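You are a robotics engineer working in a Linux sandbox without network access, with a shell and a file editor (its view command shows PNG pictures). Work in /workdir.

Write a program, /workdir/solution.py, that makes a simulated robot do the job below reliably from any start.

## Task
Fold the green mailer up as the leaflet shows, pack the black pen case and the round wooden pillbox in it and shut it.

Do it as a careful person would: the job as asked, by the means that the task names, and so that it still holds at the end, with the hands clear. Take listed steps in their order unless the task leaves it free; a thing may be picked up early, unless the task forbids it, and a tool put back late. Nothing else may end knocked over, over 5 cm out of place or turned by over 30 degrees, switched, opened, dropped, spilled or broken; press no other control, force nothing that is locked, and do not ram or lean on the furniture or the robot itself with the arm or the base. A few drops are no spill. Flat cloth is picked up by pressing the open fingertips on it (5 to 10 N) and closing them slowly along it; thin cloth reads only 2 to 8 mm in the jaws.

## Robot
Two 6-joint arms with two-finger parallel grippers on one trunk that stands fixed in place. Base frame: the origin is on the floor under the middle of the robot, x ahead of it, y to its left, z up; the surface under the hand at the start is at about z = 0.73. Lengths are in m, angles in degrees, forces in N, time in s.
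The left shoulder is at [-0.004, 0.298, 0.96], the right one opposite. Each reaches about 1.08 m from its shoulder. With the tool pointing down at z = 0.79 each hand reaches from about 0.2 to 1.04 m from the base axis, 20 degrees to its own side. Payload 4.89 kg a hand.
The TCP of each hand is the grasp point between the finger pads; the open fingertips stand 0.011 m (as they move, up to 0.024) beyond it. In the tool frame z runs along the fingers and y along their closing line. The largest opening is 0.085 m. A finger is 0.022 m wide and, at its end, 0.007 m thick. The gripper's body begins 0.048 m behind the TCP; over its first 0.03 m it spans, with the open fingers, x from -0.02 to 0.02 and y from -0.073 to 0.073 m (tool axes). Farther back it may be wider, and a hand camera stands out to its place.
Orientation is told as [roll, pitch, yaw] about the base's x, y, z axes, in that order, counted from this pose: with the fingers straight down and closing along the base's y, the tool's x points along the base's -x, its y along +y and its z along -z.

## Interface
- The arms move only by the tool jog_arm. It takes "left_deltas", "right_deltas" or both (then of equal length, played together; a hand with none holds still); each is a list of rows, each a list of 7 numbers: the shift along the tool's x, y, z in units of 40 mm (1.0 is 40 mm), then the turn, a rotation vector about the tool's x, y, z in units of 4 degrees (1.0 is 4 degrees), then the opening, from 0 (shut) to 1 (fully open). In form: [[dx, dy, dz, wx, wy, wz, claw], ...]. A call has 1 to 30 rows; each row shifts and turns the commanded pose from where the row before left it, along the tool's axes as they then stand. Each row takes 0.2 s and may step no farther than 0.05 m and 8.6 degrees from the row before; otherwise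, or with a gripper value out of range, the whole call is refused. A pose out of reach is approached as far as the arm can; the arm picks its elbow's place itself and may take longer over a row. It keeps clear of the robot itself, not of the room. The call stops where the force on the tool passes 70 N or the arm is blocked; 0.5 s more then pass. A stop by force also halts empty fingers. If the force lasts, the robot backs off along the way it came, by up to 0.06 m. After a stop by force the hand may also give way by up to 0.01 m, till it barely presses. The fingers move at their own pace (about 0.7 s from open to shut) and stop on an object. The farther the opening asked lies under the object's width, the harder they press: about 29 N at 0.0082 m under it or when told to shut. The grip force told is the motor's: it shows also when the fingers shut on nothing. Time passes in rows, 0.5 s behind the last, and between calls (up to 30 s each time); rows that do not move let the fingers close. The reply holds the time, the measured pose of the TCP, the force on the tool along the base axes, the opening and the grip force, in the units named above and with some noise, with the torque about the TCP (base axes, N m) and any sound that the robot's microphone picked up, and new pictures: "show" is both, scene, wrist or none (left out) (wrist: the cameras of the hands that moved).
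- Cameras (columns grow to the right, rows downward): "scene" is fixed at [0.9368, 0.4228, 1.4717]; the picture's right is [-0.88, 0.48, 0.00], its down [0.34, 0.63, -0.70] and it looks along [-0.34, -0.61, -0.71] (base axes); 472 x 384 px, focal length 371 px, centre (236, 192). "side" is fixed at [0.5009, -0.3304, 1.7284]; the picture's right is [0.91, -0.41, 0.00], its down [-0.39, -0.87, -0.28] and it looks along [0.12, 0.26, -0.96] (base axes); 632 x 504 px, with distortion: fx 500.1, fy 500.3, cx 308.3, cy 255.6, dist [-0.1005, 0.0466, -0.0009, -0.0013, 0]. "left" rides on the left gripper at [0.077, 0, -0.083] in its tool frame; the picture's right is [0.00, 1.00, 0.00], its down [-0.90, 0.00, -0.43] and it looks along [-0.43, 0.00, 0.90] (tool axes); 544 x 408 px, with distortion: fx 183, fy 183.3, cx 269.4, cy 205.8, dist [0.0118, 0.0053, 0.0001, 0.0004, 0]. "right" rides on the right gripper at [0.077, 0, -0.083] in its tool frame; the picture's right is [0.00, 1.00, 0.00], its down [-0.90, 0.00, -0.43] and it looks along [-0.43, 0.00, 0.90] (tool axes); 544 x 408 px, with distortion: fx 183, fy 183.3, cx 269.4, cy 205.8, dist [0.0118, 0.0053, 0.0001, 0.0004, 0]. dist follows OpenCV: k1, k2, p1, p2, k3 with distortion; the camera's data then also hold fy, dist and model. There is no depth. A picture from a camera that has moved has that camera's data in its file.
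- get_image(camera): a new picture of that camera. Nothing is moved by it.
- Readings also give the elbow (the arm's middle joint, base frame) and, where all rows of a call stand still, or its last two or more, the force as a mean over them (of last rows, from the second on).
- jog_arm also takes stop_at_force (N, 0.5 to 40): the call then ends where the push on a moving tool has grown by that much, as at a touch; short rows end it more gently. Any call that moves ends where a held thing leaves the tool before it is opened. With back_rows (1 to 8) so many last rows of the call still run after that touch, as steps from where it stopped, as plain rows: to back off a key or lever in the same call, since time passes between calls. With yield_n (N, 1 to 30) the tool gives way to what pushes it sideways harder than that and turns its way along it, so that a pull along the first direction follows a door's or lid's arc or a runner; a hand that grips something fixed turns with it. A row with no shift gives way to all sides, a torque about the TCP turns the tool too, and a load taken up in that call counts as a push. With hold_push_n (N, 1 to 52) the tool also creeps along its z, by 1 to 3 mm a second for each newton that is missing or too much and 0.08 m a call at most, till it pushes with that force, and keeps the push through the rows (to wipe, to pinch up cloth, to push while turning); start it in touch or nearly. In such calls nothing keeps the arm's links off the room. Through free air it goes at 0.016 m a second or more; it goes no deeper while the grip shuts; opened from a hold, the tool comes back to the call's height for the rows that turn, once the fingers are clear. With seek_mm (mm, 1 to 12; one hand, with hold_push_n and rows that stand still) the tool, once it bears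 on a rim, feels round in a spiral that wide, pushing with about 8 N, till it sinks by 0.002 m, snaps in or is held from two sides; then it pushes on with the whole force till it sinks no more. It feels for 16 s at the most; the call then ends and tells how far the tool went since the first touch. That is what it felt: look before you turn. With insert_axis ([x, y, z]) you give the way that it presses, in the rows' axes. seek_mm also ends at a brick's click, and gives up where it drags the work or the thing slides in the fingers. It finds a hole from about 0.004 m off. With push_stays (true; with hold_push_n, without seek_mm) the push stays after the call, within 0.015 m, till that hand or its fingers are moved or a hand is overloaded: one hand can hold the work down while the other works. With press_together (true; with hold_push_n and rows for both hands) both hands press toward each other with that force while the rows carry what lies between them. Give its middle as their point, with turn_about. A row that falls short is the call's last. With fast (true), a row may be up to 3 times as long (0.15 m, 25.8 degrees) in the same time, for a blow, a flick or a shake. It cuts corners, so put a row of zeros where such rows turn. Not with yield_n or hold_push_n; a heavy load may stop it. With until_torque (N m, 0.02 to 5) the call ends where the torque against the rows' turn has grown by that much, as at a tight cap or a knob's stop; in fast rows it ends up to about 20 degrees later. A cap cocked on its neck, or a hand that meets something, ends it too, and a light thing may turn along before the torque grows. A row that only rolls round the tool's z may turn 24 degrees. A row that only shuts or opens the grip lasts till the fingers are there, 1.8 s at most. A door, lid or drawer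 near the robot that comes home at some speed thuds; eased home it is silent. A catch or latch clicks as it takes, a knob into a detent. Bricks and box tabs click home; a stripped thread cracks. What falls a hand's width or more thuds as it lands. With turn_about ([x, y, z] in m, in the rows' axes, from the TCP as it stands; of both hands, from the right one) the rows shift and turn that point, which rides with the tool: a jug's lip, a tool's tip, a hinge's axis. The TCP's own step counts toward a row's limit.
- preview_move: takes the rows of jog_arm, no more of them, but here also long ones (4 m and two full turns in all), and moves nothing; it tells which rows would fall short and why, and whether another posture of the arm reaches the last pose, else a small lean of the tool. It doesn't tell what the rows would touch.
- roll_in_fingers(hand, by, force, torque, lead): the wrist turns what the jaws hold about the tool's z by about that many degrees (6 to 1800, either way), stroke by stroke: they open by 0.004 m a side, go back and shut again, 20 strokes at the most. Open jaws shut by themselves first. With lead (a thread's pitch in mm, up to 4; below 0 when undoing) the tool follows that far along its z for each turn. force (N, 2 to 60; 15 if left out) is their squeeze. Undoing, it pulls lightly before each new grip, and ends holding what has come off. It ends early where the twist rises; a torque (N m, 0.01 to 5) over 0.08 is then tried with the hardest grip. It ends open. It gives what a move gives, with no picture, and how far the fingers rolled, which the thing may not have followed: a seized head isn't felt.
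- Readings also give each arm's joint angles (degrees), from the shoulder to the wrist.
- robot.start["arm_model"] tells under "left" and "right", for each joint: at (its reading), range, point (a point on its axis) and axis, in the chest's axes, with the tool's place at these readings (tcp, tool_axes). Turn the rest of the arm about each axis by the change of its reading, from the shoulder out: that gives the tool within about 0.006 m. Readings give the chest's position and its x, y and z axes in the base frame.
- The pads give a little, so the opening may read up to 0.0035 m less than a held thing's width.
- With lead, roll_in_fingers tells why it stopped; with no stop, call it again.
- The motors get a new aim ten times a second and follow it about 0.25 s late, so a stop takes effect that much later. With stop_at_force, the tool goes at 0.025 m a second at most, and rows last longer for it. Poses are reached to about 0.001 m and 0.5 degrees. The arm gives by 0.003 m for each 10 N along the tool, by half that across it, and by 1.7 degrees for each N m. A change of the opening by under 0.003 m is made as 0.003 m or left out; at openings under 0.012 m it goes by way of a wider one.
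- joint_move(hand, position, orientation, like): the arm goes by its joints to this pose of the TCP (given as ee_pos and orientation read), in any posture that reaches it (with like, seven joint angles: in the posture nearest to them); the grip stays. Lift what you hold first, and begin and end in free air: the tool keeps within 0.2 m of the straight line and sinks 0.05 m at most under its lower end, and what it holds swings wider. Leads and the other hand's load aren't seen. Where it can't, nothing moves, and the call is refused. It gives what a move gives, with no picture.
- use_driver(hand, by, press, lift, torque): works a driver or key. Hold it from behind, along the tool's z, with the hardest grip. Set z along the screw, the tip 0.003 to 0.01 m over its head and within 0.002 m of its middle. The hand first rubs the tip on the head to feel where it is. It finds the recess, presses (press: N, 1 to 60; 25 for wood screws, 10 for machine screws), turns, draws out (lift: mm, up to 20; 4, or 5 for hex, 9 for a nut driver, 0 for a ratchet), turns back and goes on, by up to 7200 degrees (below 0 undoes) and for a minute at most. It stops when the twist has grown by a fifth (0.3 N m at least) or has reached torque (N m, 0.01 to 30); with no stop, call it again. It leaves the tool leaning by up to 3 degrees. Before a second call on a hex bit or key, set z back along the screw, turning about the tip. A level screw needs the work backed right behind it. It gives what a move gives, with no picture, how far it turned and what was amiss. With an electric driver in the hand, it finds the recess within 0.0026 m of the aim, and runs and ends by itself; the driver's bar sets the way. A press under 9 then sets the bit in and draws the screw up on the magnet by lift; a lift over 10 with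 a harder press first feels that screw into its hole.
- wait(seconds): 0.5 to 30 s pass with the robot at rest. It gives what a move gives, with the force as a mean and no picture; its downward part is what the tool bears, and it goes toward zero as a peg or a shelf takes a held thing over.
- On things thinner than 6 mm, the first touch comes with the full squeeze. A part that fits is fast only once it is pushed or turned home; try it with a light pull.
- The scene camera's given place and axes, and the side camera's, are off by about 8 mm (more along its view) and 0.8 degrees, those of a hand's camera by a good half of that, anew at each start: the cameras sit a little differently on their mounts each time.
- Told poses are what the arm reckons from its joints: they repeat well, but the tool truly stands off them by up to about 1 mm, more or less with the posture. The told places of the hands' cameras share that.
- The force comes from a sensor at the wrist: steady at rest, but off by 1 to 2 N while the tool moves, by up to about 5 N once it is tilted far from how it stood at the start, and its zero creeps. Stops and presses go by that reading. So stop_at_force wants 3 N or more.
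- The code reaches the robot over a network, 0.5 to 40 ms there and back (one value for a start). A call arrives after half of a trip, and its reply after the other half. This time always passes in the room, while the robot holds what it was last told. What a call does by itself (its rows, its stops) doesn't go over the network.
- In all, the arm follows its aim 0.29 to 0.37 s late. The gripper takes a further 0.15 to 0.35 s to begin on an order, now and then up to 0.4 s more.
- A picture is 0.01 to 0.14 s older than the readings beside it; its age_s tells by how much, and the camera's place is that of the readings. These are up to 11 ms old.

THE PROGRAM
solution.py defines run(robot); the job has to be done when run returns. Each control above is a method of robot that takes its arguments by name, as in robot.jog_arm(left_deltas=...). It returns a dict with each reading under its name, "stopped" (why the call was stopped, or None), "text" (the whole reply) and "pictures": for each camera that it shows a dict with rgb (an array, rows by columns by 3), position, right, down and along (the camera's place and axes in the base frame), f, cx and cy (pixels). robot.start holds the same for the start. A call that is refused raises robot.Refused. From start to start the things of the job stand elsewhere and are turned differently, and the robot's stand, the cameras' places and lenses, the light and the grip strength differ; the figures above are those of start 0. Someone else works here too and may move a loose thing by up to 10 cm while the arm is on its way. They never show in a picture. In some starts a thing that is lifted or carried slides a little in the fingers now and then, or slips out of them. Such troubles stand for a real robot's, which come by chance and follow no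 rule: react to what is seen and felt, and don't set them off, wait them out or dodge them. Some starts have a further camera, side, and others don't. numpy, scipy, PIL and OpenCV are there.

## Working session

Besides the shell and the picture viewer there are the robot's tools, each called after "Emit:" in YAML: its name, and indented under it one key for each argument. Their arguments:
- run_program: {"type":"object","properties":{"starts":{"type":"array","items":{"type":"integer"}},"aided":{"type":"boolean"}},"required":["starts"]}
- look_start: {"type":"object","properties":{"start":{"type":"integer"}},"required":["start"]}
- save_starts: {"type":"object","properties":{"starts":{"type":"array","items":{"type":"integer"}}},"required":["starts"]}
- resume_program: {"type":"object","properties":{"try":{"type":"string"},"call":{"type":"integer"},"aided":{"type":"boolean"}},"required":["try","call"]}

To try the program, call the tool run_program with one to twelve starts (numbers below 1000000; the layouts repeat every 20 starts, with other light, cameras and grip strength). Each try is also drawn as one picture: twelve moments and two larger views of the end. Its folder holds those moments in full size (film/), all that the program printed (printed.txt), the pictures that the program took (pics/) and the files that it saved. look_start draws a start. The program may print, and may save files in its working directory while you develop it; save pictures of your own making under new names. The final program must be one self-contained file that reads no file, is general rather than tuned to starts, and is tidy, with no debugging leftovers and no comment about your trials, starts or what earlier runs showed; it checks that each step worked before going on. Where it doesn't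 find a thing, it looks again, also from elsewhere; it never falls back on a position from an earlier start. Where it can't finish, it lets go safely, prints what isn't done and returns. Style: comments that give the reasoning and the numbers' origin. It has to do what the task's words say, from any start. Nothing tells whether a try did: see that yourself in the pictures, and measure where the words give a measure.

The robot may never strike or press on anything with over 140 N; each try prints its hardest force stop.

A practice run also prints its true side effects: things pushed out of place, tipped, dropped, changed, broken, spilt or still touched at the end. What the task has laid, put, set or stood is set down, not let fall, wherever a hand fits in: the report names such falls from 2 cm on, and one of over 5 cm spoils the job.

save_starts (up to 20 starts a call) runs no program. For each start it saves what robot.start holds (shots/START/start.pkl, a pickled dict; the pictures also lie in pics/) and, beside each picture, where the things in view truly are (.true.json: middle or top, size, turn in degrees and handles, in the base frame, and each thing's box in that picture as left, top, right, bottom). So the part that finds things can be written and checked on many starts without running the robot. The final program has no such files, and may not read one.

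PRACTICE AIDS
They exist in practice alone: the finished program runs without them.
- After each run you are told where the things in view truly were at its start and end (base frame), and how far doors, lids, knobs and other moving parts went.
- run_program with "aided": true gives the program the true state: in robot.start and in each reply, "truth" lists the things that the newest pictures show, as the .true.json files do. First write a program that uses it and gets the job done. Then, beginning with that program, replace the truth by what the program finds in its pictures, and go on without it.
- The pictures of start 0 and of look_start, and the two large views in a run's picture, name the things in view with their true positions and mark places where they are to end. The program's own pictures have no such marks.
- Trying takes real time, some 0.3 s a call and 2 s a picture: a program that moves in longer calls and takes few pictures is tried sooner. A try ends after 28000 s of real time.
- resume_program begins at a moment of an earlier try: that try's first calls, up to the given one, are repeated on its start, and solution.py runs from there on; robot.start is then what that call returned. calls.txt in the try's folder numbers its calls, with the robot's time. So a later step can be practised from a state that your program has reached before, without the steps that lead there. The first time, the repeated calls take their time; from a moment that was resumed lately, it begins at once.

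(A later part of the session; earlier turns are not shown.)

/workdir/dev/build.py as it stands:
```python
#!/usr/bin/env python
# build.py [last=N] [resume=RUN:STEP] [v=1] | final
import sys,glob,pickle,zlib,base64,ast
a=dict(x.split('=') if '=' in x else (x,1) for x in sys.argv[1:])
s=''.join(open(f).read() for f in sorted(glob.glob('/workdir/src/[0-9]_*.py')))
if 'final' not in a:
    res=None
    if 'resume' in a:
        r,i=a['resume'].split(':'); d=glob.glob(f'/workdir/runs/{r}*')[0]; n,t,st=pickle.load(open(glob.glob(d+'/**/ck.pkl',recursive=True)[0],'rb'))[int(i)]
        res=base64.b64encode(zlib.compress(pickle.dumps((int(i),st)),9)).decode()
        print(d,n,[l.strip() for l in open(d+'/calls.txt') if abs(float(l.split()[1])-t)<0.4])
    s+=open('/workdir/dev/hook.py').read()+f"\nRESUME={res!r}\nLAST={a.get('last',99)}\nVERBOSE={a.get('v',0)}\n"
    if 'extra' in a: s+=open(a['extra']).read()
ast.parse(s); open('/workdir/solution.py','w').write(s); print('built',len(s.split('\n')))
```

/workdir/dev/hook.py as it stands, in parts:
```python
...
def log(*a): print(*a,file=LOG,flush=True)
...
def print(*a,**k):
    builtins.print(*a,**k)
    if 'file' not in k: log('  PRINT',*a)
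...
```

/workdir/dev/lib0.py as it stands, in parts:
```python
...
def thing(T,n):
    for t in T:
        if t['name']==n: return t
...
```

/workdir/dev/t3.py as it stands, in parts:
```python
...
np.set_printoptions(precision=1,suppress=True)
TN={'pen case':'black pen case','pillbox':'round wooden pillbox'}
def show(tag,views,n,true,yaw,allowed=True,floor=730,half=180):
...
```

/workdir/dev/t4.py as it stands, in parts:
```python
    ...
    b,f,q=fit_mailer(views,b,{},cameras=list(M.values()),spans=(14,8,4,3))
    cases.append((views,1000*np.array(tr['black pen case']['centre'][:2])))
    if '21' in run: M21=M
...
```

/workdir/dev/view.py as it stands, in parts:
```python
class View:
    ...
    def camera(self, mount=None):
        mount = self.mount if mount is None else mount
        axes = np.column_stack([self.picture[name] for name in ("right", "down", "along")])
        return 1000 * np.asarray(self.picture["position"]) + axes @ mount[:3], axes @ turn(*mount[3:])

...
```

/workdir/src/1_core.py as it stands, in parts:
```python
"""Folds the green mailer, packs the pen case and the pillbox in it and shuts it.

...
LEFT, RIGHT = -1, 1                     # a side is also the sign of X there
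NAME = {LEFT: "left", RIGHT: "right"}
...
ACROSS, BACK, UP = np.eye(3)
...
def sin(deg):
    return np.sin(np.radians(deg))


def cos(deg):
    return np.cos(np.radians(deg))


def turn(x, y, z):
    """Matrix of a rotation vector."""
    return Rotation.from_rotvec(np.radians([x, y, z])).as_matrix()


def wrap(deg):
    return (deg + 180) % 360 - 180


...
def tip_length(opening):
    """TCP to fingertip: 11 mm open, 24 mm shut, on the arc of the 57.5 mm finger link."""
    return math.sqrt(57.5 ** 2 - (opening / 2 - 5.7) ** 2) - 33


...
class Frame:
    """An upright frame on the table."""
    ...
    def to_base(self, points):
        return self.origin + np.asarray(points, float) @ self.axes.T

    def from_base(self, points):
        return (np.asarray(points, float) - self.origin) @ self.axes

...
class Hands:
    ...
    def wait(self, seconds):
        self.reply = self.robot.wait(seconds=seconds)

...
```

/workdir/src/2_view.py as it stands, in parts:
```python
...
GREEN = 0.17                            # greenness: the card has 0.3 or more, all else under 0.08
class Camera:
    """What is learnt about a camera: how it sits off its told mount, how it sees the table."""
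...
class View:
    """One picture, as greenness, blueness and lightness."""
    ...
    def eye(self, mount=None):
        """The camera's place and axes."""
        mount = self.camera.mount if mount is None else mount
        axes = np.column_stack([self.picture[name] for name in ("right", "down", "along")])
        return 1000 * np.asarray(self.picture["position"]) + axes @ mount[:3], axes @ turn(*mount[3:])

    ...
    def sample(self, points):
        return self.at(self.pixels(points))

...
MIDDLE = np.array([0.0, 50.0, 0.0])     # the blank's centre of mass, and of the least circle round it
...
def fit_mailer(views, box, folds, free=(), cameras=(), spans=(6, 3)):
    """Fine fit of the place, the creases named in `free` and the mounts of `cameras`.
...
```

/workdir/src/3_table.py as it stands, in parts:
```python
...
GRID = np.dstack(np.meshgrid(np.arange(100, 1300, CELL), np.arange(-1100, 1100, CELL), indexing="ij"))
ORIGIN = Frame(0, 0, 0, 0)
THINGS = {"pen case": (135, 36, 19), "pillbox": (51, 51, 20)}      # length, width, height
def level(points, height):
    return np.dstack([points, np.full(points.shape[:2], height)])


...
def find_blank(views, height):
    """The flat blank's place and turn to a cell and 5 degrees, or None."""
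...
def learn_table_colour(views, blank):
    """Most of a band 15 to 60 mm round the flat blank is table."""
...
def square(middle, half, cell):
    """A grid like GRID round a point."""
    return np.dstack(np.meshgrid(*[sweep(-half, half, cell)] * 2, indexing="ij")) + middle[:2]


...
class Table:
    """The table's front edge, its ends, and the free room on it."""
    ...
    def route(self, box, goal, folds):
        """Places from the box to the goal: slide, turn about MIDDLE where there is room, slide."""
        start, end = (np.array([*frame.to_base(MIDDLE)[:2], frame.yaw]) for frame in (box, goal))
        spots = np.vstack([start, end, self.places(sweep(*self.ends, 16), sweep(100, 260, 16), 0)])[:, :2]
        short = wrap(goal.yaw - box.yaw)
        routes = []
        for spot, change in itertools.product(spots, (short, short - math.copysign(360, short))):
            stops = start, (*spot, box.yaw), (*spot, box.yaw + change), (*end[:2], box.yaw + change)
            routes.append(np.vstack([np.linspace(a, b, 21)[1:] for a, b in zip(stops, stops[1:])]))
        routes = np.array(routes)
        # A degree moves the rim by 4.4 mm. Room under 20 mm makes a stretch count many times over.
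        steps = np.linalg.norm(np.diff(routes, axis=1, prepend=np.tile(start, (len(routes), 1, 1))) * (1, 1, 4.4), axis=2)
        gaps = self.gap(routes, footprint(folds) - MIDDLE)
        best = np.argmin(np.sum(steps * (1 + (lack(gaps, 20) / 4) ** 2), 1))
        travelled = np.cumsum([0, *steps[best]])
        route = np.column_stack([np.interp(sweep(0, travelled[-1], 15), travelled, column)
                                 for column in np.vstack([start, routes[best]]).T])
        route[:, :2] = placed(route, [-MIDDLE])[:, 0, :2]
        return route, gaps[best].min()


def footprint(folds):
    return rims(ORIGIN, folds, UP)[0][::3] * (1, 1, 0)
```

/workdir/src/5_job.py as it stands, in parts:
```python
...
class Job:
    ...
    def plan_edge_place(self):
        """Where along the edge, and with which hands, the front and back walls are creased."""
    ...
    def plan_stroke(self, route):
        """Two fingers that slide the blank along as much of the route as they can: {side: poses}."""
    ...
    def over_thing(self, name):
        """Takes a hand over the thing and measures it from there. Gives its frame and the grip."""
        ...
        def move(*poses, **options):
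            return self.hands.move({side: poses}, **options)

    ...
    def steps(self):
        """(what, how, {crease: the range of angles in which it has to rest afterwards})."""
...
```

```bash
cd /workdir; ls runs/050_start123/pics | head -30; cat runs/050_start123/pics/$(ls runs/050_start123/pics | grep 'json' | grep -v true | head -1) | head -c 900; echo; cat dev/t7.py | head -30; ls shots | head -30 | tr '\n' ' '
```

```text
000_left.json
000_left.png
000_right.json
000_right.png
000_scene.json
000_scene.png
000_side.json
000_side.png
003_left.json
003_left.png
004_right.json
004_right.png
008_left.json
008_left.png
009_right.json
009_right.png
012_left.json
012_left.png
013_right.json
013_right.png
017_left.json
017_left.png
018_right.json
018_right.png
{"position": [0.4716, 0.1137, 1.0663], "right": [0.0018, 1.0, -0.0013], "down": [0.9023, -0.0011, 0.4311], "along": [0.4311, -0.0019, -0.9023], "f": 183.0, "cx": 269.4, "cy": 205.8, "fy": 183.3, "dist": [0.0118, 0.0053, 0.0001, 0.0004, 0], "model": "radial", "age_s": 0.026}
# replay all looks of runs with the current vision code
import pickle,sys,time,glob,json
for f in sorted(glob.glob('/workdir/src/[123]_*.py')): exec(open(f).read())
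np.set_printoptions(precision=1,suppress=True,linewidth=220)
SHORT={'front wall':'F','back wall':'B','lid':'lid','flap':'flap'}
for _s in ('left','right'):
    for _a,_b in (('front ear','fe'),('back ear','be'),('outer wall','out'),('wall top','top'),('inner wall','in'),('wing','wing')): SHORT[_s+' '+_a]=_b+_s[0].upper()
for run in sys.argv[1:]:
  for path in glob.glob(f'/workdir/runs/{run}*/looks.pkl'):
    L,cams=pickle.load(open(path,'rb')); C=[]
    for s in NAME: c=Camera(); c.mount,c.table=cams[s]; C.append(c)
    for t,pics,o,place,folds,creases,TRUE in L:
        views=[View(p,C[i],o[i]) for i,p in pics]; free=[n for n in creases if 'ear' not in n]
        box,f=search_mailer(views,Frame(*place[:2],730,place[2]),folds,free); box,f,q=fit_mailer(views,box,f,free,spans=(9,5,3))
        b=TRUE.get('base')
        print(round(t),len(pics),f'{q:.2f}',b and (box.from_base(1000*np.array(b['centre']))[:2],round(wrap(b['yaw']-box.yaw),1)),' '.join(f'{SHORT[n]}~{f[n]:.0f}/{TRUE.get(SHORT[n])}' for n in free))
0 1 10 11 12 13 14 15 16 17 18 19 2 3 4 5 6 7 8 9 
```

```bash
cd /workdir; cat > dev/sv.py <<'E'
# offline survey from a run's saved pictures
import pickle,sys,time,glob,json,resource,os
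for f in sorted(glob.glob('/workdir/src/[0-9]_*.py')): exec(compile(open(f).read(),f,'exec'))
np.set_printoptions(precision=1,suppress=True,linewidth=220)
def load(p):
    d=json.load(open(p[:-4]+'.json')); d['rgb']=cv2.imread(p)[:,:,::-1].copy(); return d
def survey(d):
    cams={s:Camera() for s in NAME}; P=[p for p in sorted(glob.glob(d+'/pics/*.png')) if '/000_' not in p][:6]
    views=[View(load(p),cams[LEFT if 'left' in os.path.basename(p) else RIGHT],0) for p in P]
    box=find_blank(views,730); learn_table_colour(views,box); box,_,q=fit_mailer(views,box,{},(),cams.values(),(14,8,4,3))
    return views,cams,box
if __name__=='__main__':
    d=glob.glob(f'/workdir/runs/{sys.argv[1]}*')[0]; views,cams,box=survey(d)
    job=Job.__new__(Job); job.box=box; job.folds={}; job.table=Table(views,box)
    def mem(tag,t=[time.time()]): print(tag,resource.getrusage(0).ru_maxrss//1024,'MB',round(time.time()-t[0],1),'s',flush=True)
    mem('table'); goal=job.plan_edge_place(); mem('goal'); print(box.place,goal.place,job.opener,job.creaser)
    route,gap=job.table.route(box,goal,{}); mem('route'); print(len(route),gap)
    s=job.plan_stroke(route); mem('stroke'); print(len(s[1]))
E
python dev/sv.py 050_start123; python dev/sv.py 050_start121
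```

```text
table 157 MB 0.0 s
goal 157 MB 0.0 s
[682.    2.6 -78.3] [636.  -2. -90.] 1 1
route 1689 MB 2.1 s
8 50.362793
stroke 1689 MB 2.1 s
8
table 157 MB 0.0 s
goal 157 MB 0.0 s
[697.7 -62.2 175.8] [535.  -59.6 -90.1] 1 1
route 1725 MB 1.8 s
37 16.0
stroke 1725 MB 1.8 s
37
```

```bash
cd /workdir; python - <<'E'
import re
p='src/3_table.py'; s=open(p).read()
s=s.replace("""        gaps = self.gap(routes, footprint(folds) - MIDDLE)
""","""        points = footprint(folds) - MIDDLE
        gaps = np.array([self.gap(route, points) for route in routes])
""")
open(p,'w').write(s)
import json,glob
S={}
for f in glob.glob('shots/*/pics/*.true.json'):
    d=json.load(open(f)); d=d if isinstance(d,list) else d.get('things',d)
    for t in d:
        if t['name'] in('black pen case','round wooden pillbox','green mailer'): S.setdefault(t['name'],set()).add(tuple(t['size']))
print(S)
E
python dev/sv.py 050_start123
cat > /tmp/x_grip.py <<'E'

def _fetch(self,name):
    width=THINGS[name][1]; thing,side,axes,stowed=self.over_thing(name)
    def at(up,opening): return thing.origin+(up+6)*UP-tip_length(width)*axes[:,2],axes,opening
    def mv(*p,**k): self.hands.move({side:p},**k)
    def rd(tag):
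        r=self.hands.reply; log('   ',tag,'open',r[NAME[side]+'_opening'],'grip',r[NAME[side]+'_grip_force'],'F',r[NAME[side]+'_wrist_force'])
    mv(at(25,width+30)); mv(at(0,width+30),stop_at_force=6)
    for asked in (37,36,35,34,33,32,30,28,24,0):
        mv(*[at(0,46)]*3); mv(*[at(0,asked)]*4); rd(asked); self.hands.wait(1); rd('  later')
        if asked in(36,35,34,33):
            mv(at(12,asked)); self.hands.wait(1); rd('  lifted'); mv(at(0.5,asked),step=5)
    mv(*[at(0,60)]*3,at(100,60)); raise SystemExit
Job.fetch=_fetch
E
dev/build.py resume=050_start121:9 last=9 extra=/tmp/x_grip.py
```

```text
{'green mailer': {(0.186, 0.113, 0.003)}, 'black pen case': {(0.135, 0.036, 0.019)}, 'round wooden pillbox': {(0.051, 0.051, 0.02)}}
table 156 MB 0.0 s
goal 156 MB 0.0 s
[682.    2.6 -78.3] [636.  -2. -90.] 1 1
route 156 MB 1.0 s
8 50.362793
stroke 156 MB 1.0 s
8
/workdir/runs/050_start121 239 ['237 461.6 s wait', '238 461.6 s get_image', '239 461.6 s get_image']
built 1608
```

```bash
cd /workdir; sed -i 's/; raise SystemExit//; s/^Job.fetch=_fetch/Job.pack=_fetch/' /tmp/x_grip.py; dev/build.py resume=050_start121:9 last=9 extra=/tmp/x_grip.py
```

```text
/workdir/runs/050_start121 239 ['237 461.6 s wait', '238 461.6 s get_image', '239 461.6 s get_image']
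built 1608
```

Emit:
resume_program:
  try: "050_start121"
  call: 239
  aided: true

```text
start 121: the program ran to its end; ended at 539 s after 50 calls; force stops 0; side effects: order pen broken; picture: runs/051_start121/film.png
truly, at the start (base frame, m): green mailer middle [0.697, -0.062, 0.731], turned 176.0 degrees; black pen case middle [0.505, -0.467, 0.739], turned -96.0 degrees; green mailer inside top [0.697, -0.066, 0.733], turned 176.0 degrees; round wooden pillbox middle [0.667, -0.46, 0.74], turned -74.0 degrees; green mailer right outer wall middle [0.572, -0.053, 0.731], turned to -0.0 degrees (shut 90.0, open 0.0); green mailer right wall top middle [0.536, -0.051, 0.731], turned to 0.0 degrees (shut 90.0, open 0.0); green mailer right front ear middle [0.589, 0.033, 0.731], turned to -0.0 degrees (shut 90.0, open 0.0); green mailer right inner wall middle [0.501, -0.048, 0.731], turned to 0.0 degrees (shut 90.0, open 0.0); green mailer right back ear middle [0.576, -0.141, 0.731], turned to 0.0 degrees (shut 90.0, open 0.0); green mailer front wall middle [0.704, 0.026, 0.731], turned to 0.0 degrees (shut 90.0, open 0.0); green mailer back wall middle [0.691, -0.151, 0.731], turned to -0.0 degrees (shut 90.0, open 0.0); green mailer right lid wing middle [0.579, -0.231, 0.731], turned to 0.0 degrees (shut 90.0, open 0.0); green mailer lid middle [0.685, -0.238, 0.731], turned to -0.0 degrees (shut 90.0, open 0.0); green mailer left front ear middle [0.819, 0.017, 0.731], turned to -0.0 degrees (shut 90.0, open 0.0); green mailer left outer wall middle [0.823, -0.071, 0.731], turned to -0.0 degrees (shut 90.0, open 0.0); green mailer left back ear middle [0.806, -0.158, 0.731], turned to 0.0 degrees (shut 90.0, open 0.0)
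truly, at the end (base frame, m): green mailer middle [0.538, -0.059, 0.731], turned -89.0 degrees; black pen case middle [0.502, -0.467, 0.739], turned -97.0 degrees; green mailer inside top [0.542, -0.059, 0.733], turned -89.0 degrees; round wooden pillbox middle [0.667, -0.46, 0.74], turned -74.0 degrees; green mailer left lid wing middle [0.59, 0.025, 0.856], turned to 87.6 degrees (shut 90.0, open 0.0); green mailer tuck flap middle [0.613, -0.058, 0.923], turned to 56.7 degrees (shut 90.0, open 0.0); knurled brass nut middle [0.59, 0.295, 0.745], turned -90.0 degrees; green mailer left wall top middle [0.537, 0.031, 0.797], turned to 88.5 degrees (shut 90.0, open 0.0); steel bush middle [0.645, 0.295, 0.744], turned -90.0 degrees; black spacer middle [0.7, 0.295, 0.747], turned -90.0 degrees; steel bush middle [0.59, 0.345, 0.744], turned -90.0 degrees; small peg board middle [0.645, 0.32, 0.737], turned -90.0 degrees; steel bush middle [0.645, 0.345, 0.744], turned -90.0 degrees; green mailer left back ear middle [0.569, 0.032, 0.763], turned to 89.5 degrees (shut 90.0, open 0.0); green mailer lid middle [0.613, -0.058, 0.848], turned to -18.1 degrees (shut 90.0, open 0.0); green mailer left outer wall middle [0.537, 0.035, 0.764], turned to 89.6 degrees (shut 90.0, open 0.0)
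truly, parts that move: green mailer right outer wall turns from 90 (shut) to 0 (open) degrees: -0 at the start, -0.2 to 90.4 on the way, 89.6 at the end; green mailer right wall top turns from 90 (shut) to 0 (open) degrees: 0 at the start, 0 to 98.2 on the way, 93.5 at the end; green mailer right front ear turns from 90 (shut) to 0 (open) degrees: -0 at the start, -22.4 to 164.4 on the way, 89.5 at the end; green mailer right inner wall turns from 90 (shut) to 0 (open) degrees: 0 at the start, 0 to 111.2 on the way, 85.9 at the end; green mailer right back ear turns from 90 (shut) to 0 (open) degrees: 0 at the start, -21.9 to 155.3 on the way, 89.5 at the end; green mailer front wall turns from 90 (shut) to 0 (open) degrees: 0 at the start, 0 to 146.1 on the way, 89 at the end; green mailer back wall turns from 90 (shut) to 0 (open) degrees: -0 at the start, -0 to 145.6 on the way, 89.1 at the end; green mailer right lid wing turns from 90 (shut) to 0 (open) degrees: 0 at the start, 0 to 159.2 on the way, 88.8 at the end
The mailer is folded, packed and shut.
```

```bash
cd /workdir; cut -c1-140 runs/051*/log.txt
```

```text
9 pack the pen case
    find pen case 0.79 (array([409.4, -41.4]), -7) true (array([408.5, -38.9,   9. ]), -7, 0)
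    37 open 0.0372 grip 0.0 F [0.7, 0.1, 0.3]
      later open 0.0372 grip 0.1 F [0.3, 0.2, 0.3]
    36 open 0.0364 grip 0.1 F [0.2, 0.2, 0.2]
      later open 0.0364 grip 0.3 F [0.2, 0.2, 0.5]
      lifted open 0.0364 grip 0.0 F [0.7, 0.1, -0.5]
    35 open 0.036 grip 1.9 F [0.4, 0.4, 0.6]
      later open 0.036 grip 2.0 F [0.3, 0.1, 0.5]
      lifted open 0.036 grip 2.2 F [0.3, 0.3, -1.0]
    34 open 0.0355 grip 5.7 F [0.7, 0.5, 0.6]
      later open 0.0355 grip 5.1 F [0.7, 0.3, 0.3]
      lifted open 0.0355 grip 4.9 F [0.3, 0.0, -0.8]
    33 open 0.0355 grip 5.6 F [0.3, 0.3, 0.1]
      later open 0.0355 grip 5.7 F [0.7, 0.2, 0.4]
      lifted open 0.0355 grip 6.3 F [0.3, 0.2, -1.1]
    32 open 0.0355 grip 8.8 F [0.6, 0.2, 0.7]
      later open 0.0355 grip 8.7 F [0.4, -0.1, 0.8]
    30 open 0.0352 grip 14.3 F [0.5, 0.1, 0.7]
      later open 0.0352 grip 14.1 F [-0.1, 0.6, 1.2]
    28 open 0.0352 grip 21.0 F [0.3, 0.0, 0.5]
      later open 0.0352 grip 20.7 F [-0.3, 0.0, 3.3]
    24 open 0.0336 grip 26.3 F [0.6, -0.1, 0.4]
      later open 0.0336 grip 26.2 F [0.2, 0.2, 0.0]
   >> 535.1 heard: crack
    0 open 0.0316 grip 32.2 F [0.8, 0.0, 0.2]
      later open 0.0316 grip 32.0 F [-0.9, 0.1, 3.2]
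  PRINT The mailer is folded, packed and shut.
```

```bash
cd /workdir; cat > dev/ds.py <<'E'
# dataset of finds: (tag, name, views, grid, floor, allowed, true place)
exec(open('/workdir/dev/sv.py').read().split("if __name__")[0])
def dataset():
    D=[]
    for d in sorted(glob.glob('/workdir/runs/0*')):
        try: L,cams=pickle.load(open(d+'/looks.pkl','rb')); F=pickle.load(open(d+'/finds.pkl','rb')); ck=pickle.load(open(d+'/ck.pkl','rb'))
        except Exception: continue
        C=[]
        for s in NAME: c=Camera(); c.mount,c.table=cams[s]; C.append(c)
        if not ck: continue
        st=list(ck.values())[-1][2]; top=st['table'][4]; box=Frame(*st['box'][1:]); n=0
        for i,(name,pics,floor,t) in enumerate(F):
            if not t or t['centre'][2]>0.75: continue
            T=np.array([*1000*np.array(t['centre'][:2]),t['yaw']])
            if not pics:
                P=[p for p in sorted(glob.glob(d+'/pics/*.png')) if '/000_' not in p][:6]
                yield d[-12:],'survey',name,[View(load(p),C['right' in os.path.basename(p)],0) for p in P],GRID,floor,top,T; continue
            k,p=pics[0]; v=View(p,C[k],0); near=np.linalg.norm(v.eye()[0]-(*T[:2],730))<330; n+=1
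            if n>12: continue
            if floor>732:
                g=square(box.origin,150,1.5); yield d[-12:],'box',name,[v],g,floor,(abs(box.from_base(level(g,0))[...,:2])<(70,45)).all(-1),T
            elif near: yield d[-12:],'near',name,[v],square(T,180,1.5),floor,True,T
            elif np.isfinite(v.sample(np.array([[[*T[:2],740]]]))).all(): yield d[-12:],'far',name,[v],GRID,floor,top,T
def scores(like,name,grid):
    length,width,height=THINGS[name]; cell=grid[1,0,0]-grid[0,0,0]; offsets=square(ORIGIN.origin,cell*round((length/2+15)/cell),cell); S=[];Y=[0] if name=='pillbox' else np.arange(0,180,1.5*cell)
    for yaw in Y:
        u,v=np.moveaxis(offsets@turn(0,0,yaw)[:2,:2],-1,0); ends,flanks=abs(u)-length/2,abs(v)-width/2
        outside=np.hypot(u,v)-width/2 if name=='pillbox' else np.maximum(ends,flanks); c=[]
        for part in ((ends>flanks)&(u>0),(ends>flanks)&(u<0),(ends<=flanks)&(v>0),(ends<=flanks)&(v<0)):
            inner,outer=(part&(abs(outside-band)<5) for band in(-5,5)); c.append(cv2.filter2D(like,-1,np.float32(inner/inner.sum()-outer/outer.sum())))
        S.append((2*np.min(c,0)+np.mean(c,0))/3)
    return np.max(S,0),np.array(Y)[np.argmax(S,0)]
def judge(like,name,grid,allowed,T):
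    S,Y=scores(like,name,grid); S=S*allowed; r=np.linalg.norm(grid-T[:2],axis=-1); i=np.unravel_index((S*(r<25)).argmax(),S.shape)
    return f'{S[i]:.2f}/{(S*(r>45)).max():.2f} e{r[i]:.0f},{abs(wrap(2*(Y[i]-T[2])))/2*(name!="pillbox"):.0f}'
E
cat > /tmp/s2.py <<'E'
exec(open('/workdir/dev/ds.py').read())
def feats(views,name,grid,floor):
    colours=np.array([view.sample(level(grid,floor+THINGS[name][2])) for view in views])
    _,lb,dk=np.moveaxis(np.array([[[view.camera.table]] for view in views])-colours,-1,0); return lb,dk,colours[...,0]>GREEN
def old(lb,dk,gr,cell): return np.float32(np.nan_to_num(np.fmin.reduce(np.interp(np.maximum(dk,0)+8*lb,[0.9,1.35],[0,1])*~gr)))
def hat(x,cell,size=60):
    n=int(size/cell)|1; x=np.float32(x); return cv2.morphologyEx(x,cv2.MORPH_TOPHAT,np.ones((n,n),np.uint8))
def v1(lb,dk,gr,cell):
    d=np.nan_to_num(np.fmin.reduce(np.maximum(np.maximum(dk,0)+6*lb,0)*~gr)); d=cv2.GaussianBlur(np.float32(d),(0,0),1.5/cell)
    return np.float32(np.interp(hat(d,cell,56),[0.45,0.9],[0,1]))
def v2(lb,dk,gr,cell):
    out=[]
    for x,lo,hi in((dk,0.3,0.6),(lb,0.07,0.13)):
        d=np.nan_to_num(np.fmin.reduce(np.maximum(x,0)*~gr)); d=cv2.GaussianBlur(np.float32(d),(0,0),1.5/cell); out.append(np.interp(hat(d,cell,56),[lo,hi],[0,1]))
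    return np.float32(np.max(out,0))
def v3(lb,dk,gr,cell):
    d=np.nan_to_num(np.fmin.reduce(np.maximum(np.maximum(dk,0)+8*lb,0)*~gr)); d=cv2.GaussianBlur(np.float32(d),(0,0),1.5/cell)
    return np.float32(np.minimum(np.interp(d,[0.9,1.35],[0,1]),np.interp(hat(d,cell,56),[0.4,0.8],[0,1])))
for tag,kind,name,views,grid,floor,allowed,T in dataset():
    if name=='pillbox': continue
    f=feats(views,name,grid,floor); cell=grid[1,0,0]-grid[0,0,0]
    print(tag,kind.ljust(6),' | '.join(judge(m(*f,cell),name,grid,allowed,T).ljust(16) for m in(old,v1,v2,v3)),flush=True)
E
python /tmp/s2.py 2>&1 | sort -k2,2 -s
```

```text
046_start120 box    0.61/0.12 e1,1   | 0.66/0.16 e1,1   | 0.62/0.14 e3,1   | 0.53/0.13 e1,1  
046_start120 box    0.55/0.12 e3,1   | 0.62/0.12 e2,1   | 0.60/0.12 e2,1   | 0.51/0.12 e1,1  
046_start120 box    0.61/0.12 e1,2   | 0.66/0.19 e1,2   | 0.62/0.18 e1,2   | 0.55/0.13 e3,2  
046_start120 box    0.65/0.12 e2,2   | 0.68/0.15 e2,4   | 0.67/0.13 e2,2   | 0.59/0.12 e2,4  
046_start120 box    0.56/0.13 e2,6   | 0.60/0.13 e3,2   | 0.59/0.16 e2,4   | 0.51/0.12 e3,4  
046_start120 box    0.41/0.11 e6,8   | 0.43/0.15 e5,3   | 0.42/0.18 e6,8   | 0.38/0.12 e6,10 
046_start120 box    0.30/0.12 e9,10  | 0.34/0.12 e9,12  | 0.33/0.12 e9,10  | 0.28/0.12 e9,12 
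046_start120 box    0.29/0.12 e10,12 | 0.30/0.13 e10,12 | 0.28/0.16 e10,10 | 0.28/0.12 e10,12
046_start120 box    0.26/0.12 e10,12 | 0.28/0.12 e10,12 | 0.26/0.14 e10,10 | 0.26/0.12 e10,12
046_start120 box    0.20/0.12 e12,11 | 0.22/0.12 e12,13 | 0.21/0.12 e12,11 | 0.18/0.11 e12,13
046_start120 box    0.19/0.12 e13,13 | 0.21/0.12 e13,13 | 0.19/0.12 e13,13 | 0.18/0.12 e13,13
048_start120 box    0.87/0.12 e1,0   | 0.87/0.13 e1,0   | 0.86/0.13 e1,0   | 0.82/0.12 e1,2  
048_start120 box    0.87/0.13 e1,0   | 0.89/0.13 e1,0   | 0.83/0.13 e2,0   | 0.85/0.13 e2,0  
049_start117 box    0.85/0.13 e1,0   | 0.85/0.14 e1,0   | 0.84/0.14 e2,0   | 0.80/0.13 e1,0  
049_start117 box    0.88/0.13 e2,0   | 0.88/0.12 e3,0   | 0.84/0.12 e3,0   | 0.85/0.13 e3,0  
049_start119 box    0.93/0.16 e2,1   | 0.94/0.18 e2,1   | 0.92/0.17 e2,1   | 0.93/0.16 e2,1  
049_start119 box    0.92/0.16 e2,1   | 0.91/0.14 e2,1   | 0.87/0.14 e2,1   | 0.89/0.16 e2,1  
049_start122 box    0.93/0.13 e3,2   | 0.93/0.13 e3,2   | 0.91/0.13 e3,2   | 0.90/0.13 e3,0  
049_start122 box    0.93/0.13 e2,2   | 0.91/0.12 e2,2   | 0.91/0.13 e2,2   | 0.90/0.13 e2,2  
049_start124 box    0.95/0.13 e0,0   | 0.93/0.12 e0,0   | 0.95/0.13 e0,0   | 0.95/0.13 e0,0  
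049_start124 box    0.92/0.12 e1,0   | 0.89/0.12 e1,0   | 0.92/0.12 e1,0   | 0.92/0.12 e1,0  
050_start126 box    0.83/0.12 e2,2   | 0.82/0.13 e2,2   | 0.80/0.13 e2,2   | 0.73/0.12 e2,2  
050_start126 box    0.82/0.13 e2,0   | 0.82/0.13 e2,0   | 0.78/0.12 e2,2   | 0.77/0.12 e4,2  
050_start128 box    0.88/0.14 e1,1   | 0.88/0.15 e1,1   | 0.88/0.14 e1,1   | 0.86/0.15 e1,1  
050_start128 box    0.85/0.12 e0,0   | 0.86/0.13 e0,0   | 0.83/0.15 e2,2   | 0.83/0.13 e0,2  
050_start125 far    0.22/0.39 e24,46 | 0.20/0.42 e24,46 | 0.20/0.43 e24,46 | 0.22/0.43 e24,46
050_start125 far    0.58/0.42 e3,4   | 0.67/0.43 e3,4   | 0.62/0.42 e3,4   | 0.58/0.42 e3,4  
050_start127 far    0.52/0.38 e6,9   | 0.49/0.45 e6,9   | 0.49/0.44 e10,9  | 0.52/0.44 e6,9  
050_start127 far    0.56/0.34 e1,3   | 0.63/0.34 e1,3   | 0.63/0.34 e5,3   | 0.56/0.34 e1,3  
050_start127 far    0.51/0.38 e9,3   | 0.48/0.44 e6,9   | 0.49/0.44 e10,9  | 0.50/0.45 e9,3  
046_start120 near   0.71/0.34 e2,0   | 0.85/0.34 e0,0   | 0.69/0.34 e0,0   | 0.81/0.35 e2,0  
048_start120 near   0.87/0.34 e2,0   | 0.85/0.34 e2,0   | 0.69/0.34 e0,0   | 0.86/0.34 e2,0  
049_start117 near   0.85/0.31 e0,0   | 0.85/0.30 e0,0   | 0.83/0.31 e0,2   | 0.83/0.31 e0,0  
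049_start119 near   0.89/0.30 e2,1   | 0.86/0.32 e0,1   | 0.83/0.32 e0,1   | 0.89/0.31 e2,1  
049_start122 near   0.59/0.41 e2,0   | 0.59/0.40 e2,4   | 0.70/0.40 e2,0   | 0.84/0.40 e2,2  
049_start124 near   0.86/0.14 e2,2   | 0.90/0.14 e2,2   | 0.85/0.13 e3,2   | 0.87/0.14 e2,2  
050_start121 near   0.74/0.32 e3,1   | 0.79/0.38 e2,1   | 0.75/0.39 e2,1   | 0.85/0.41 e2,1  
050_start121 near   0.72/0.30 e3,3   | 0.77/0.39 e3,1   | 0.72/0.37 e2,1   | 0.87/0.38 e2,1  
050_start121 near   0.79/0.28 e2,2   | 0.76/0.39 e2,0   | 0.73/0.35 e2,0   | 0.85/0.39 e2,0  
050_start125 near   0.85/0.24 e2,0   | 0.85/0.23 e2,0   | 0.82/0.37 e3,2   | 0.83/0.22 e2,0  
050_start125 near   0.88/0.28 e2,1   | 0.90/0.23 e2,1   | 0.80/0.33 e2,1   | 0.87/0.24 e2,1  
050_start125 near   0.13/0.13 e8,2   | 0.13/0.13 e9,2   | 0.13/0.13 e11,2  | 0.13/0.13 e9,2  
050_start125 near   0.72/0.26 e2,2   | 0.75/0.28 e2,2   | 0.64/0.26 e3,2   | 0.72/0.27 e3,2  
050_start126 near   0.85/0.21 e2,0   | 0.82/0.22 e2,0   | 0.80/0.22 e2,0   | 0.85/0.21 e0,0  
050_start127 near   0.33/0.32 e13,16 | 0.25/0.34 e6,9   | 0.23/0.35 e5,4   | 0.33/0.33 e12,20
050_start127 near   0.39/0.42 e12,14 | 0.43/0.44 e5,2   | 0.41/0.44 e4,4   | 0.42/0.44 e4,4  
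050_start127 near   0.32/0.39 e15,18 | 0.34/0.40 e4,4   | 0.31/0.40 e3,2   | 0.32/0.40 e4,2  
050_start127 near   0.32/0.32 e16,18 | 0.19/0.35 e3,2   | 0.19/0.35 e17,0  | 0.20/0.34 e9,14 
050_start127 near   0.35/0.30 e11,16 | 0.23/0.32 e8,11  | 0.22/0.33 e5,2   | 0.29/0.31 e14,20
050_start128 near   0.45/0.28 e6,7   | 0.63/0.37 e7,4   | 0.68/0.36 e6,2   | 0.52/0.35 e8,0  
051_start121 near   0.77/0.30 e2,1   | 0.81/0.42 e2,1   | 0.79/0.36 e2,1   | 0.87/0.40 e2,1  
s/044_start0 survey 0.59/0.34 e0,1   | 0.70/0.42 e0,1   | 0.62/0.40 e6,5   | 0.59/0.39 e0,1  
/044_start21 survey 0.76/0.32 e4,0   | 0.79/0.38 e4,0   | 0.78/0.37 e4,0   | 0.76/0.32 e4,0  
045_start100 survey 0.62/0.32 e4,1   | 0.71/0.44 e4,1   | 0.62/0.44 e0,1   | 0.62/0.42 e4,1  
045_start101 survey 0.68/0.32 e1,0   | 0.76/0.39 e4,0   | 0.76/0.37 e4,0   | 0.77/0.32 e3,0  
045_start102 survey 0.77/0.33 e2,1   | 0.78/0.34 e2,1   | 0.75/0.33 e2,1   | 0.77/0.33 e2,1  
045_start103 survey 0.67/0.33 e4,1   | 0.76/0.42 e6,1   | 0.73/0.43 e4,1   | 0.66/0.41 e4,1  
045_start104 survey 0.60/0.33 e8,1   | 0.71/0.43 e5,1   | 0.76/0.43 e5,1   | 0.59/0.42 e8,5  
045_start105 survey 0.81/0.37 e4,0   | 0.74/0.54 e4,0   | 0.79/0.49 e4,0   | 0.81/0.49 e4,0  
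045_start106 survey 0.70/0.33 e6,3   | 0.81/0.31 e6,3   | 0.80/0.32 e6,3   | 0.69/0.32 e6,3  
045_start107 survey 0.62/0.34 e4,3   | 0.66/0.41 e4,3   | 0.65/0.41 e6,3   | 0.62/0.40 e4,3  
045_start108 survey 0.56/0.34 e6,0   | 0.62/0.31 e3,6   | 0.40/0.34 e9,12  | 0.56/0.34 e6,0  
045_start109 survey 0.64/0.34 e5,0   | 0.68/0.40 e2,0   | 0.68/0.40 e5,0   | 0.63/0.40 e5,0  
046_start118 survey 0.79/0.33 e4,0   | 0.90/0.34 e4,0   | 0.82/0.35 e4,0   | 0.79/0.36 e4,0  
046_start120 survey 0.63/0.33 e4,1   | 0.70/0.43 e4,1   | 0.65/0.43 e6,5   | 0.63/0.41 e4,1  
049_start117 survey 0.64/0.35 e8,1   | 0.75/0.40 e8,1   | 0.73/0.40 e8,1   | 0.63/0.40 e8,1  
049_start119 survey 0.83/0.33 e6,2   | 0.78/0.40 e6,2   | 0.75/0.40 e6,2   | 0.83/0.37 e6,2  
049_start122 survey 0.80/0.32 e4,1   | 0.81/0.42 e4,1   | 0.79/0.44 e4,5   | 0.80/0.44 e4,1  
049_start124 survey 0.69/0.32 e2,1   | 0.81/0.44 e2,1   | 0.71/0.45 e2,1   | 0.68/0.45 e2,1  
050_start121 survey 0.70/0.33 e1,0   | 0.80/0.35 e3,0   | 0.84/0.34 e3,0   | 0.80/0.36 e3,0  
050_start125 survey 0.78/0.35 e7,0   | 0.74/0.48 e4,0   | 0.79/0.46 e4,0   | 0.78/0.44 e7,0  
050_start126 survey 0.73/0.35 e5,3   | 0.83/0.36 e5,3   | 0.75/0.35 e7,3   | 0.72/0.35 e5,3  
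050_start127 survey 0.61/0.34 e6,3   | 0.57/0.43 e5,3   | 0.61/0.40 e9,3   | 0.61/0.41 e6,3  
050_start128 survey 0.46/0.33 e7,6   | 0.55/0.31 e7,6   | 0.47/0.33 e7,6   | 0.52/0.33 e7,6  
```

```bash
cd /workdir; cat > /tmp/s3.py <<'E'
exec(open('/workdir/dev/ds.py').read())
def find2(views,name,grid,floor,blur=2.0,units=(0.12,0.1,0.25)):
    length,width,height=THINGS[name]; cell=grid[1,0,0]-grid[0,0,0]
    colours=np.array([view.sample(level(grid,floor+height)) for view in views])
    _,lb,dk=np.moveaxis(np.array([[[view.camera.table]] for view in views])-colours,-1,0)
    like=np.interp(lb,[0.5,0.7],[0,1]) if name=='pillbox' else np.interp(np.maximum(dk,0)+8*lb,[0.7,1.1],[0,1])
    like=np.float32(np.nan_to_num(np.fmin.reduce(like*~(colours[...,0]>GREEN))))
    # step over 2 cells, as a complex number; squared, it no longer matters which side is the lighter
    dx,dy=np.gradient(colours/np.float32(units)*2,axis=(1,2)); steps=(dx+1j*dy)**2
    edges=steps.sum(-1)/np.maximum(abs(steps).sum(-1),1); seen=np.isfinite(edges).sum(0)
    edges=np.nansum(edges,0)/np.maximum(seen,1)
    E=[cv2.GaussianBlur(np.float32(p),(0,0),blur/cell*0.5+0.01) for p in(edges.real,edges.imag)]
    offsets=square(ORIGIN.origin,cell*round((length/2+8)/cell),cell); S=[];Y=[0] if name=='pillbox' else np.arange(0,180,cell)
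    for yaw in Y:
        u,v=np.moveaxis(offsets@turn(0,0,yaw)[:2,:2],-1,0); ends,flanks=abs(u)-length/2,abs(v)-width/2
        outside=np.hypot(u,v)-width/2 if name=='pillbox' else np.maximum(ends,flanks); c=[]
        normal=np.degrees(np.arctan2(v,u)) if name=='pillbox' else yaw+90*(ends<=flanks)
        for part in ((ends>flanks)&(u>0),(ends>flanks)&(u<0),(ends<=flanks)&(v>0),(ends<=flanks)&(v<0)):
            w=part*np.maximum(1-abs(outside)/(1.2*cell),0); w/=w.sum()
            c.append(cv2.filter2D(E[0],-1,np.float32(w*cos(2*normal)))+cv2.filter2D(E[1],-1,np.float32(w*sin(2*normal))))
        inner=outside<-2
        S.append((np.min(c,0)+np.mean(c,0))/2*cv2.filter2D(like,-1,np.float32(inner/inner.sum())))
    return np.max(S,0),np.array(Y)[np.argmax(S,0)]
def judge2(S,Y,name,grid,allowed,T):
    S=S*allowed; r=np.linalg.norm(grid-T[:2],axis=-1); i=np.unravel_index((S*(r<25)).argmax(),S.shape)
    return f'{S[i]:.2f}/{(S*(r>45)).max():.2f} e{r[i]:.0f},{abs(wrap(2*(Y[i]-T[2])))/2*(name!="pillbox"):.0f}'
if __name__=='__main__':
  out={}
  for tag,kind,name,views,grid,floor,allowed,T in dataset():
    if tag=='046_start120' and kind=='box': continue
    t=time.time(); r=judge2(*find2(views,name,grid,floor),name,grid,allowed,T); out.setdefault((name,kind),[]).append(f'{tag[-3:]}:{r}')
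  for k,v in out.items(): print(k,' '.join(v))
E
time python /tmp/s3.py 2>&1 | grep -v Warn
```

```text
  edges=steps.sum(-1)/np.maximum(abs(steps).sum(-1),1); seen=np.isfinite(edges).sum(0)
('pen case', 'survey') rt0:0.71/0.33 e4,1 t21:0.69/0.32 e4,0 100:0.72/0.33 e6,3 101:0.65/0.29 e3,0 102:0.69/0.28 e2,1 103:0.53/0.21 e6,1 104:0.65/0.33 e5,1 105:0.62/0.27 e4,2 106:0.49/0.27 e6,1 107:0.72/0.33 e5,1 108:0.64/0.28 e1,2 109:0.74/0.30 e5,0 118:0.53/0.36 e4,2 120:0.71/0.28 e4,1 117:0.48/0.24 e2,1 119:0.56/0.35 e3,0 122:0.65/0.29 e4,1 124:0.68/0.36 e2,1 121:0.69/0.34 e3,0 125:0.61/0.29 e4,2 126:0.52/0.27 e5,1 127:0.79/0.30 e5,1 128:0.71/0.25 e3,2
('pillbox', 'survey') rt0:0.80/0.26 e5,0 t21:0.72/0.26 e4,0 100:0.77/0.25 e5,0 101:0.72/0.33 e4,0 102:0.81/0.31 e4,0 103:0.82/0.32 e6,0 104:0.76/0.30 e5,0 105:0.72/0.23 e2,0 106:0.78/0.26 e3,0 107:0.78/0.28 e2,0 108:0.75/0.26 e5,0 109:0.77/0.30 e4,0 118:0.74/0.36 e6,0 120:0.77/0.26 e5,0 117:0.69/0.29 e4,0 119:0.79/0.40 e4,0 122:0.80/0.29 e4,0 124:0.73/0.29 e4,0 121:0.77/0.29 e5,0 125:0.66/0.28 e4,0 126:0.78/0.23 e3,0 127:0.85/0.25 e7,0 128:0.86/0.35 e5,0
('pen case', 'near') 120:0.72/0.07 e0,0 120:0.72/0.06 e0,0 117:0.70/0.11 e2,0 119:0.73/0.14 e0,0 122:0.78/0.13 e2,0 124:0.73/0.06 e2,1 121:0.78/0.21 e2,0 121:0.57/0.19 e2,0 121:0.56/0.20 e2,2 125:0.59/0.22 e2,0 125:0.66/0.20 e2,1 125:0.05/0.08 e10,5 125:0.58/0.12 e2,1 126:0.68/0.08 e2,2 127:0.21/0.12 e2,0 127:0.27/0.13 e2,0 127:0.23/0.13 e2,0 127:0.20/0.12 e2,0 127:0.22/0.12 e2,0 128:0.38/0.17 e0,2 121:0.79/0.21 e2,0
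('pen case', 'box') 120:0.77/0.03 e1,0 120:0.68/0.02 e0,0 117:0.77/0.03 e2,0 117:0.71/0.07 e2,0 119:0.77/0.06 e2,0 119:0.65/0.06 e3,0 122:0.80/0.04 e3,0 122:0.70/0.03 e2,0 124:0.86/0.06 e0,0 124:0.71/0.10 e1,0 126:0.80/0.04 e2,0 126:0.69/0.03 e2,0 128:0.78/0.01 e1,0 128:0.65/0.03 e1,0
('pillbox', 'near') 120:0.80/0.00 e0,0 117:0.80/0.00 e0,0 119:0.81/0.00 e0,0 122:0.82/0.00 e2,0 124:0.87/0.00 e2,0 126:0.82/0.00 e2,0 128:0.82/0.00 e0,0
('pillbox', 'box') 120:0.72/0.01 e1,0 117:0.71/0.00 e2,0 119:0.77/0.00 e1,0 122:0.75/0.00 e2,0 124:0.77/0.01 e1,0 126:0.72/0.00 e2,0 128:0.73/0.01 e2,0
('pen case', 'far') 125:0.07/0.35 e20,38 125:0.67/0.31 e3,2 127:0.80/0.28 e5,1 127:0.78/0.27 e5,1 127:0.79/0.28 e5,1
real	3m7.254s
user	3m5.234s
sys	0m2.275s
```

```bash
cd /workdir; cat > /tmp/s4.py <<'E'
exec(open('/workdir/dev/ds.py').read())
np.set_printoptions(precision=2,linewidth=220)
rows=[]
for run,idx in (('050_start127',(2,9)),('050_start128',(2,))):
    d='/workdir/runs/'+run; L,cams=pickle.load(open(d+'/looks.pkl','rb')); F=pickle.load(open(d+'/finds.pkl','rb')); C=[]
    for s in NAME: c=Camera(); c.mount,c.table=cams[s]; C.append(c)
    for i in idx:
        name,pics,floor,t=F[i]; k,p=pics[0]; v=View(p,C[k],0); T=Frame(*1000*np.array(t['centre'][:2]),floor,t['yaw'])
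        g=square(np.zeros(3),90,1.5); c=v.sample(T.to_base(level(g,19)))
        print(run,i,T.from_base(v.eye()[0]),v.camera.table)
        for ch in(1,2): print(' across',c[20:100,40:81:2,ch].mean(0)); print(' along ',c[[*range(8,22,2),*range(98,114,2)],52:68,ch].mean(1))
        dx,dy=np.gradient(c/np.float32((0.12,0.1,0.25))*2,axis=(0,1)); m=np.minimum(dx**2+dy**2,1)
        rows.append(np.hstack([np.uint8(np.clip(np.nan_to_num(x),0,1)*255) for x in((c[...,2]-3)/2,(c[...,1]+0.1)*2,m[...,0],m[...,1],m[...,2])]))
cv2.imwrite('/workdir/m0.png',cv2.resize(np.vstack(rows),None,fx=2,fy=2))
E
python /tmp/s4.py
```

```text
050_start127 2 [  2.01   7.94 228.57] [0.01 0.18 4.65]
 across [0.11 0.11 0.11  nan  nan  nan  nan  nan  nan  nan  nan  nan  nan  nan  nan  nan  nan  nan  nan  nan 0.16]
 along  [ 0.18  0.19  0.18  0.18  0.16  0.03 -0.01   nan   nan   nan   nan   nan   nan   nan   nan]
 across [3.97 3.93 3.87  nan  nan  nan  nan  nan  nan  nan  nan  nan  nan  nan  nan  nan  nan  nan  nan  nan 4.34]
 along  [4.39 4.37 4.36 4.33 4.26 3.86 3.86  nan  nan  nan  nan  nan  nan  nan  nan]
050_start127 9 [  3.73   2.27 228.08] [0.01 0.18 4.65]
 across [0.12 0.12  nan  nan  nan  nan  nan  nan  nan  nan  nan  nan  nan  nan  nan  nan  nan  nan 0.16 0.16 0.16]
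 along  [0.18 0.18 0.18 0.18 0.17 0.03 0.    nan  nan  nan  nan  nan  nan  nan  nan]
 across [4.06 4.02  nan  nan  nan  nan  nan  nan  nan  nan  nan  nan  nan  nan  nan  nan  nan  nan 4.32 4.38 4.42]
 along  [4.46 4.43 4.42 4.39 4.29 3.91 3.94  nan  nan  nan  nan  nan  nan  nan  nan]
050_start128 2 [-28.11  24.15 234.03] [0.03 0.05 4.44]
 across [ 0.01  0.02  0.01  0.01 -0.05 -0.11 -0.12 -0.12 -0.27 -0.42 -0.47 -0.4  -0.24 -0.13 -0.13 -0.13 -0.05  0.01  0.01  0.01  0.02]
 along  [ 0.04  0.04  0.03  0.04 -0.04 -0.12 -0.13 -0.18 -0.19 -0.18 -0.14 -0.11 -0.07 -0.05 -0.04]
 across [3.8  3.76 3.71 3.64 3.44 3.34 3.34 3.36 3.45 3.83 3.89 3.88 3.61 3.61 3.67 3.75 3.72 3.95 4.01 4.06 4.11]
 along  [4.16 4.13 4.1  4.05 3.68 3.6  3.61 3.07 3.04 3.02 3.09 3.17 3.25 3.39 3.47]
```

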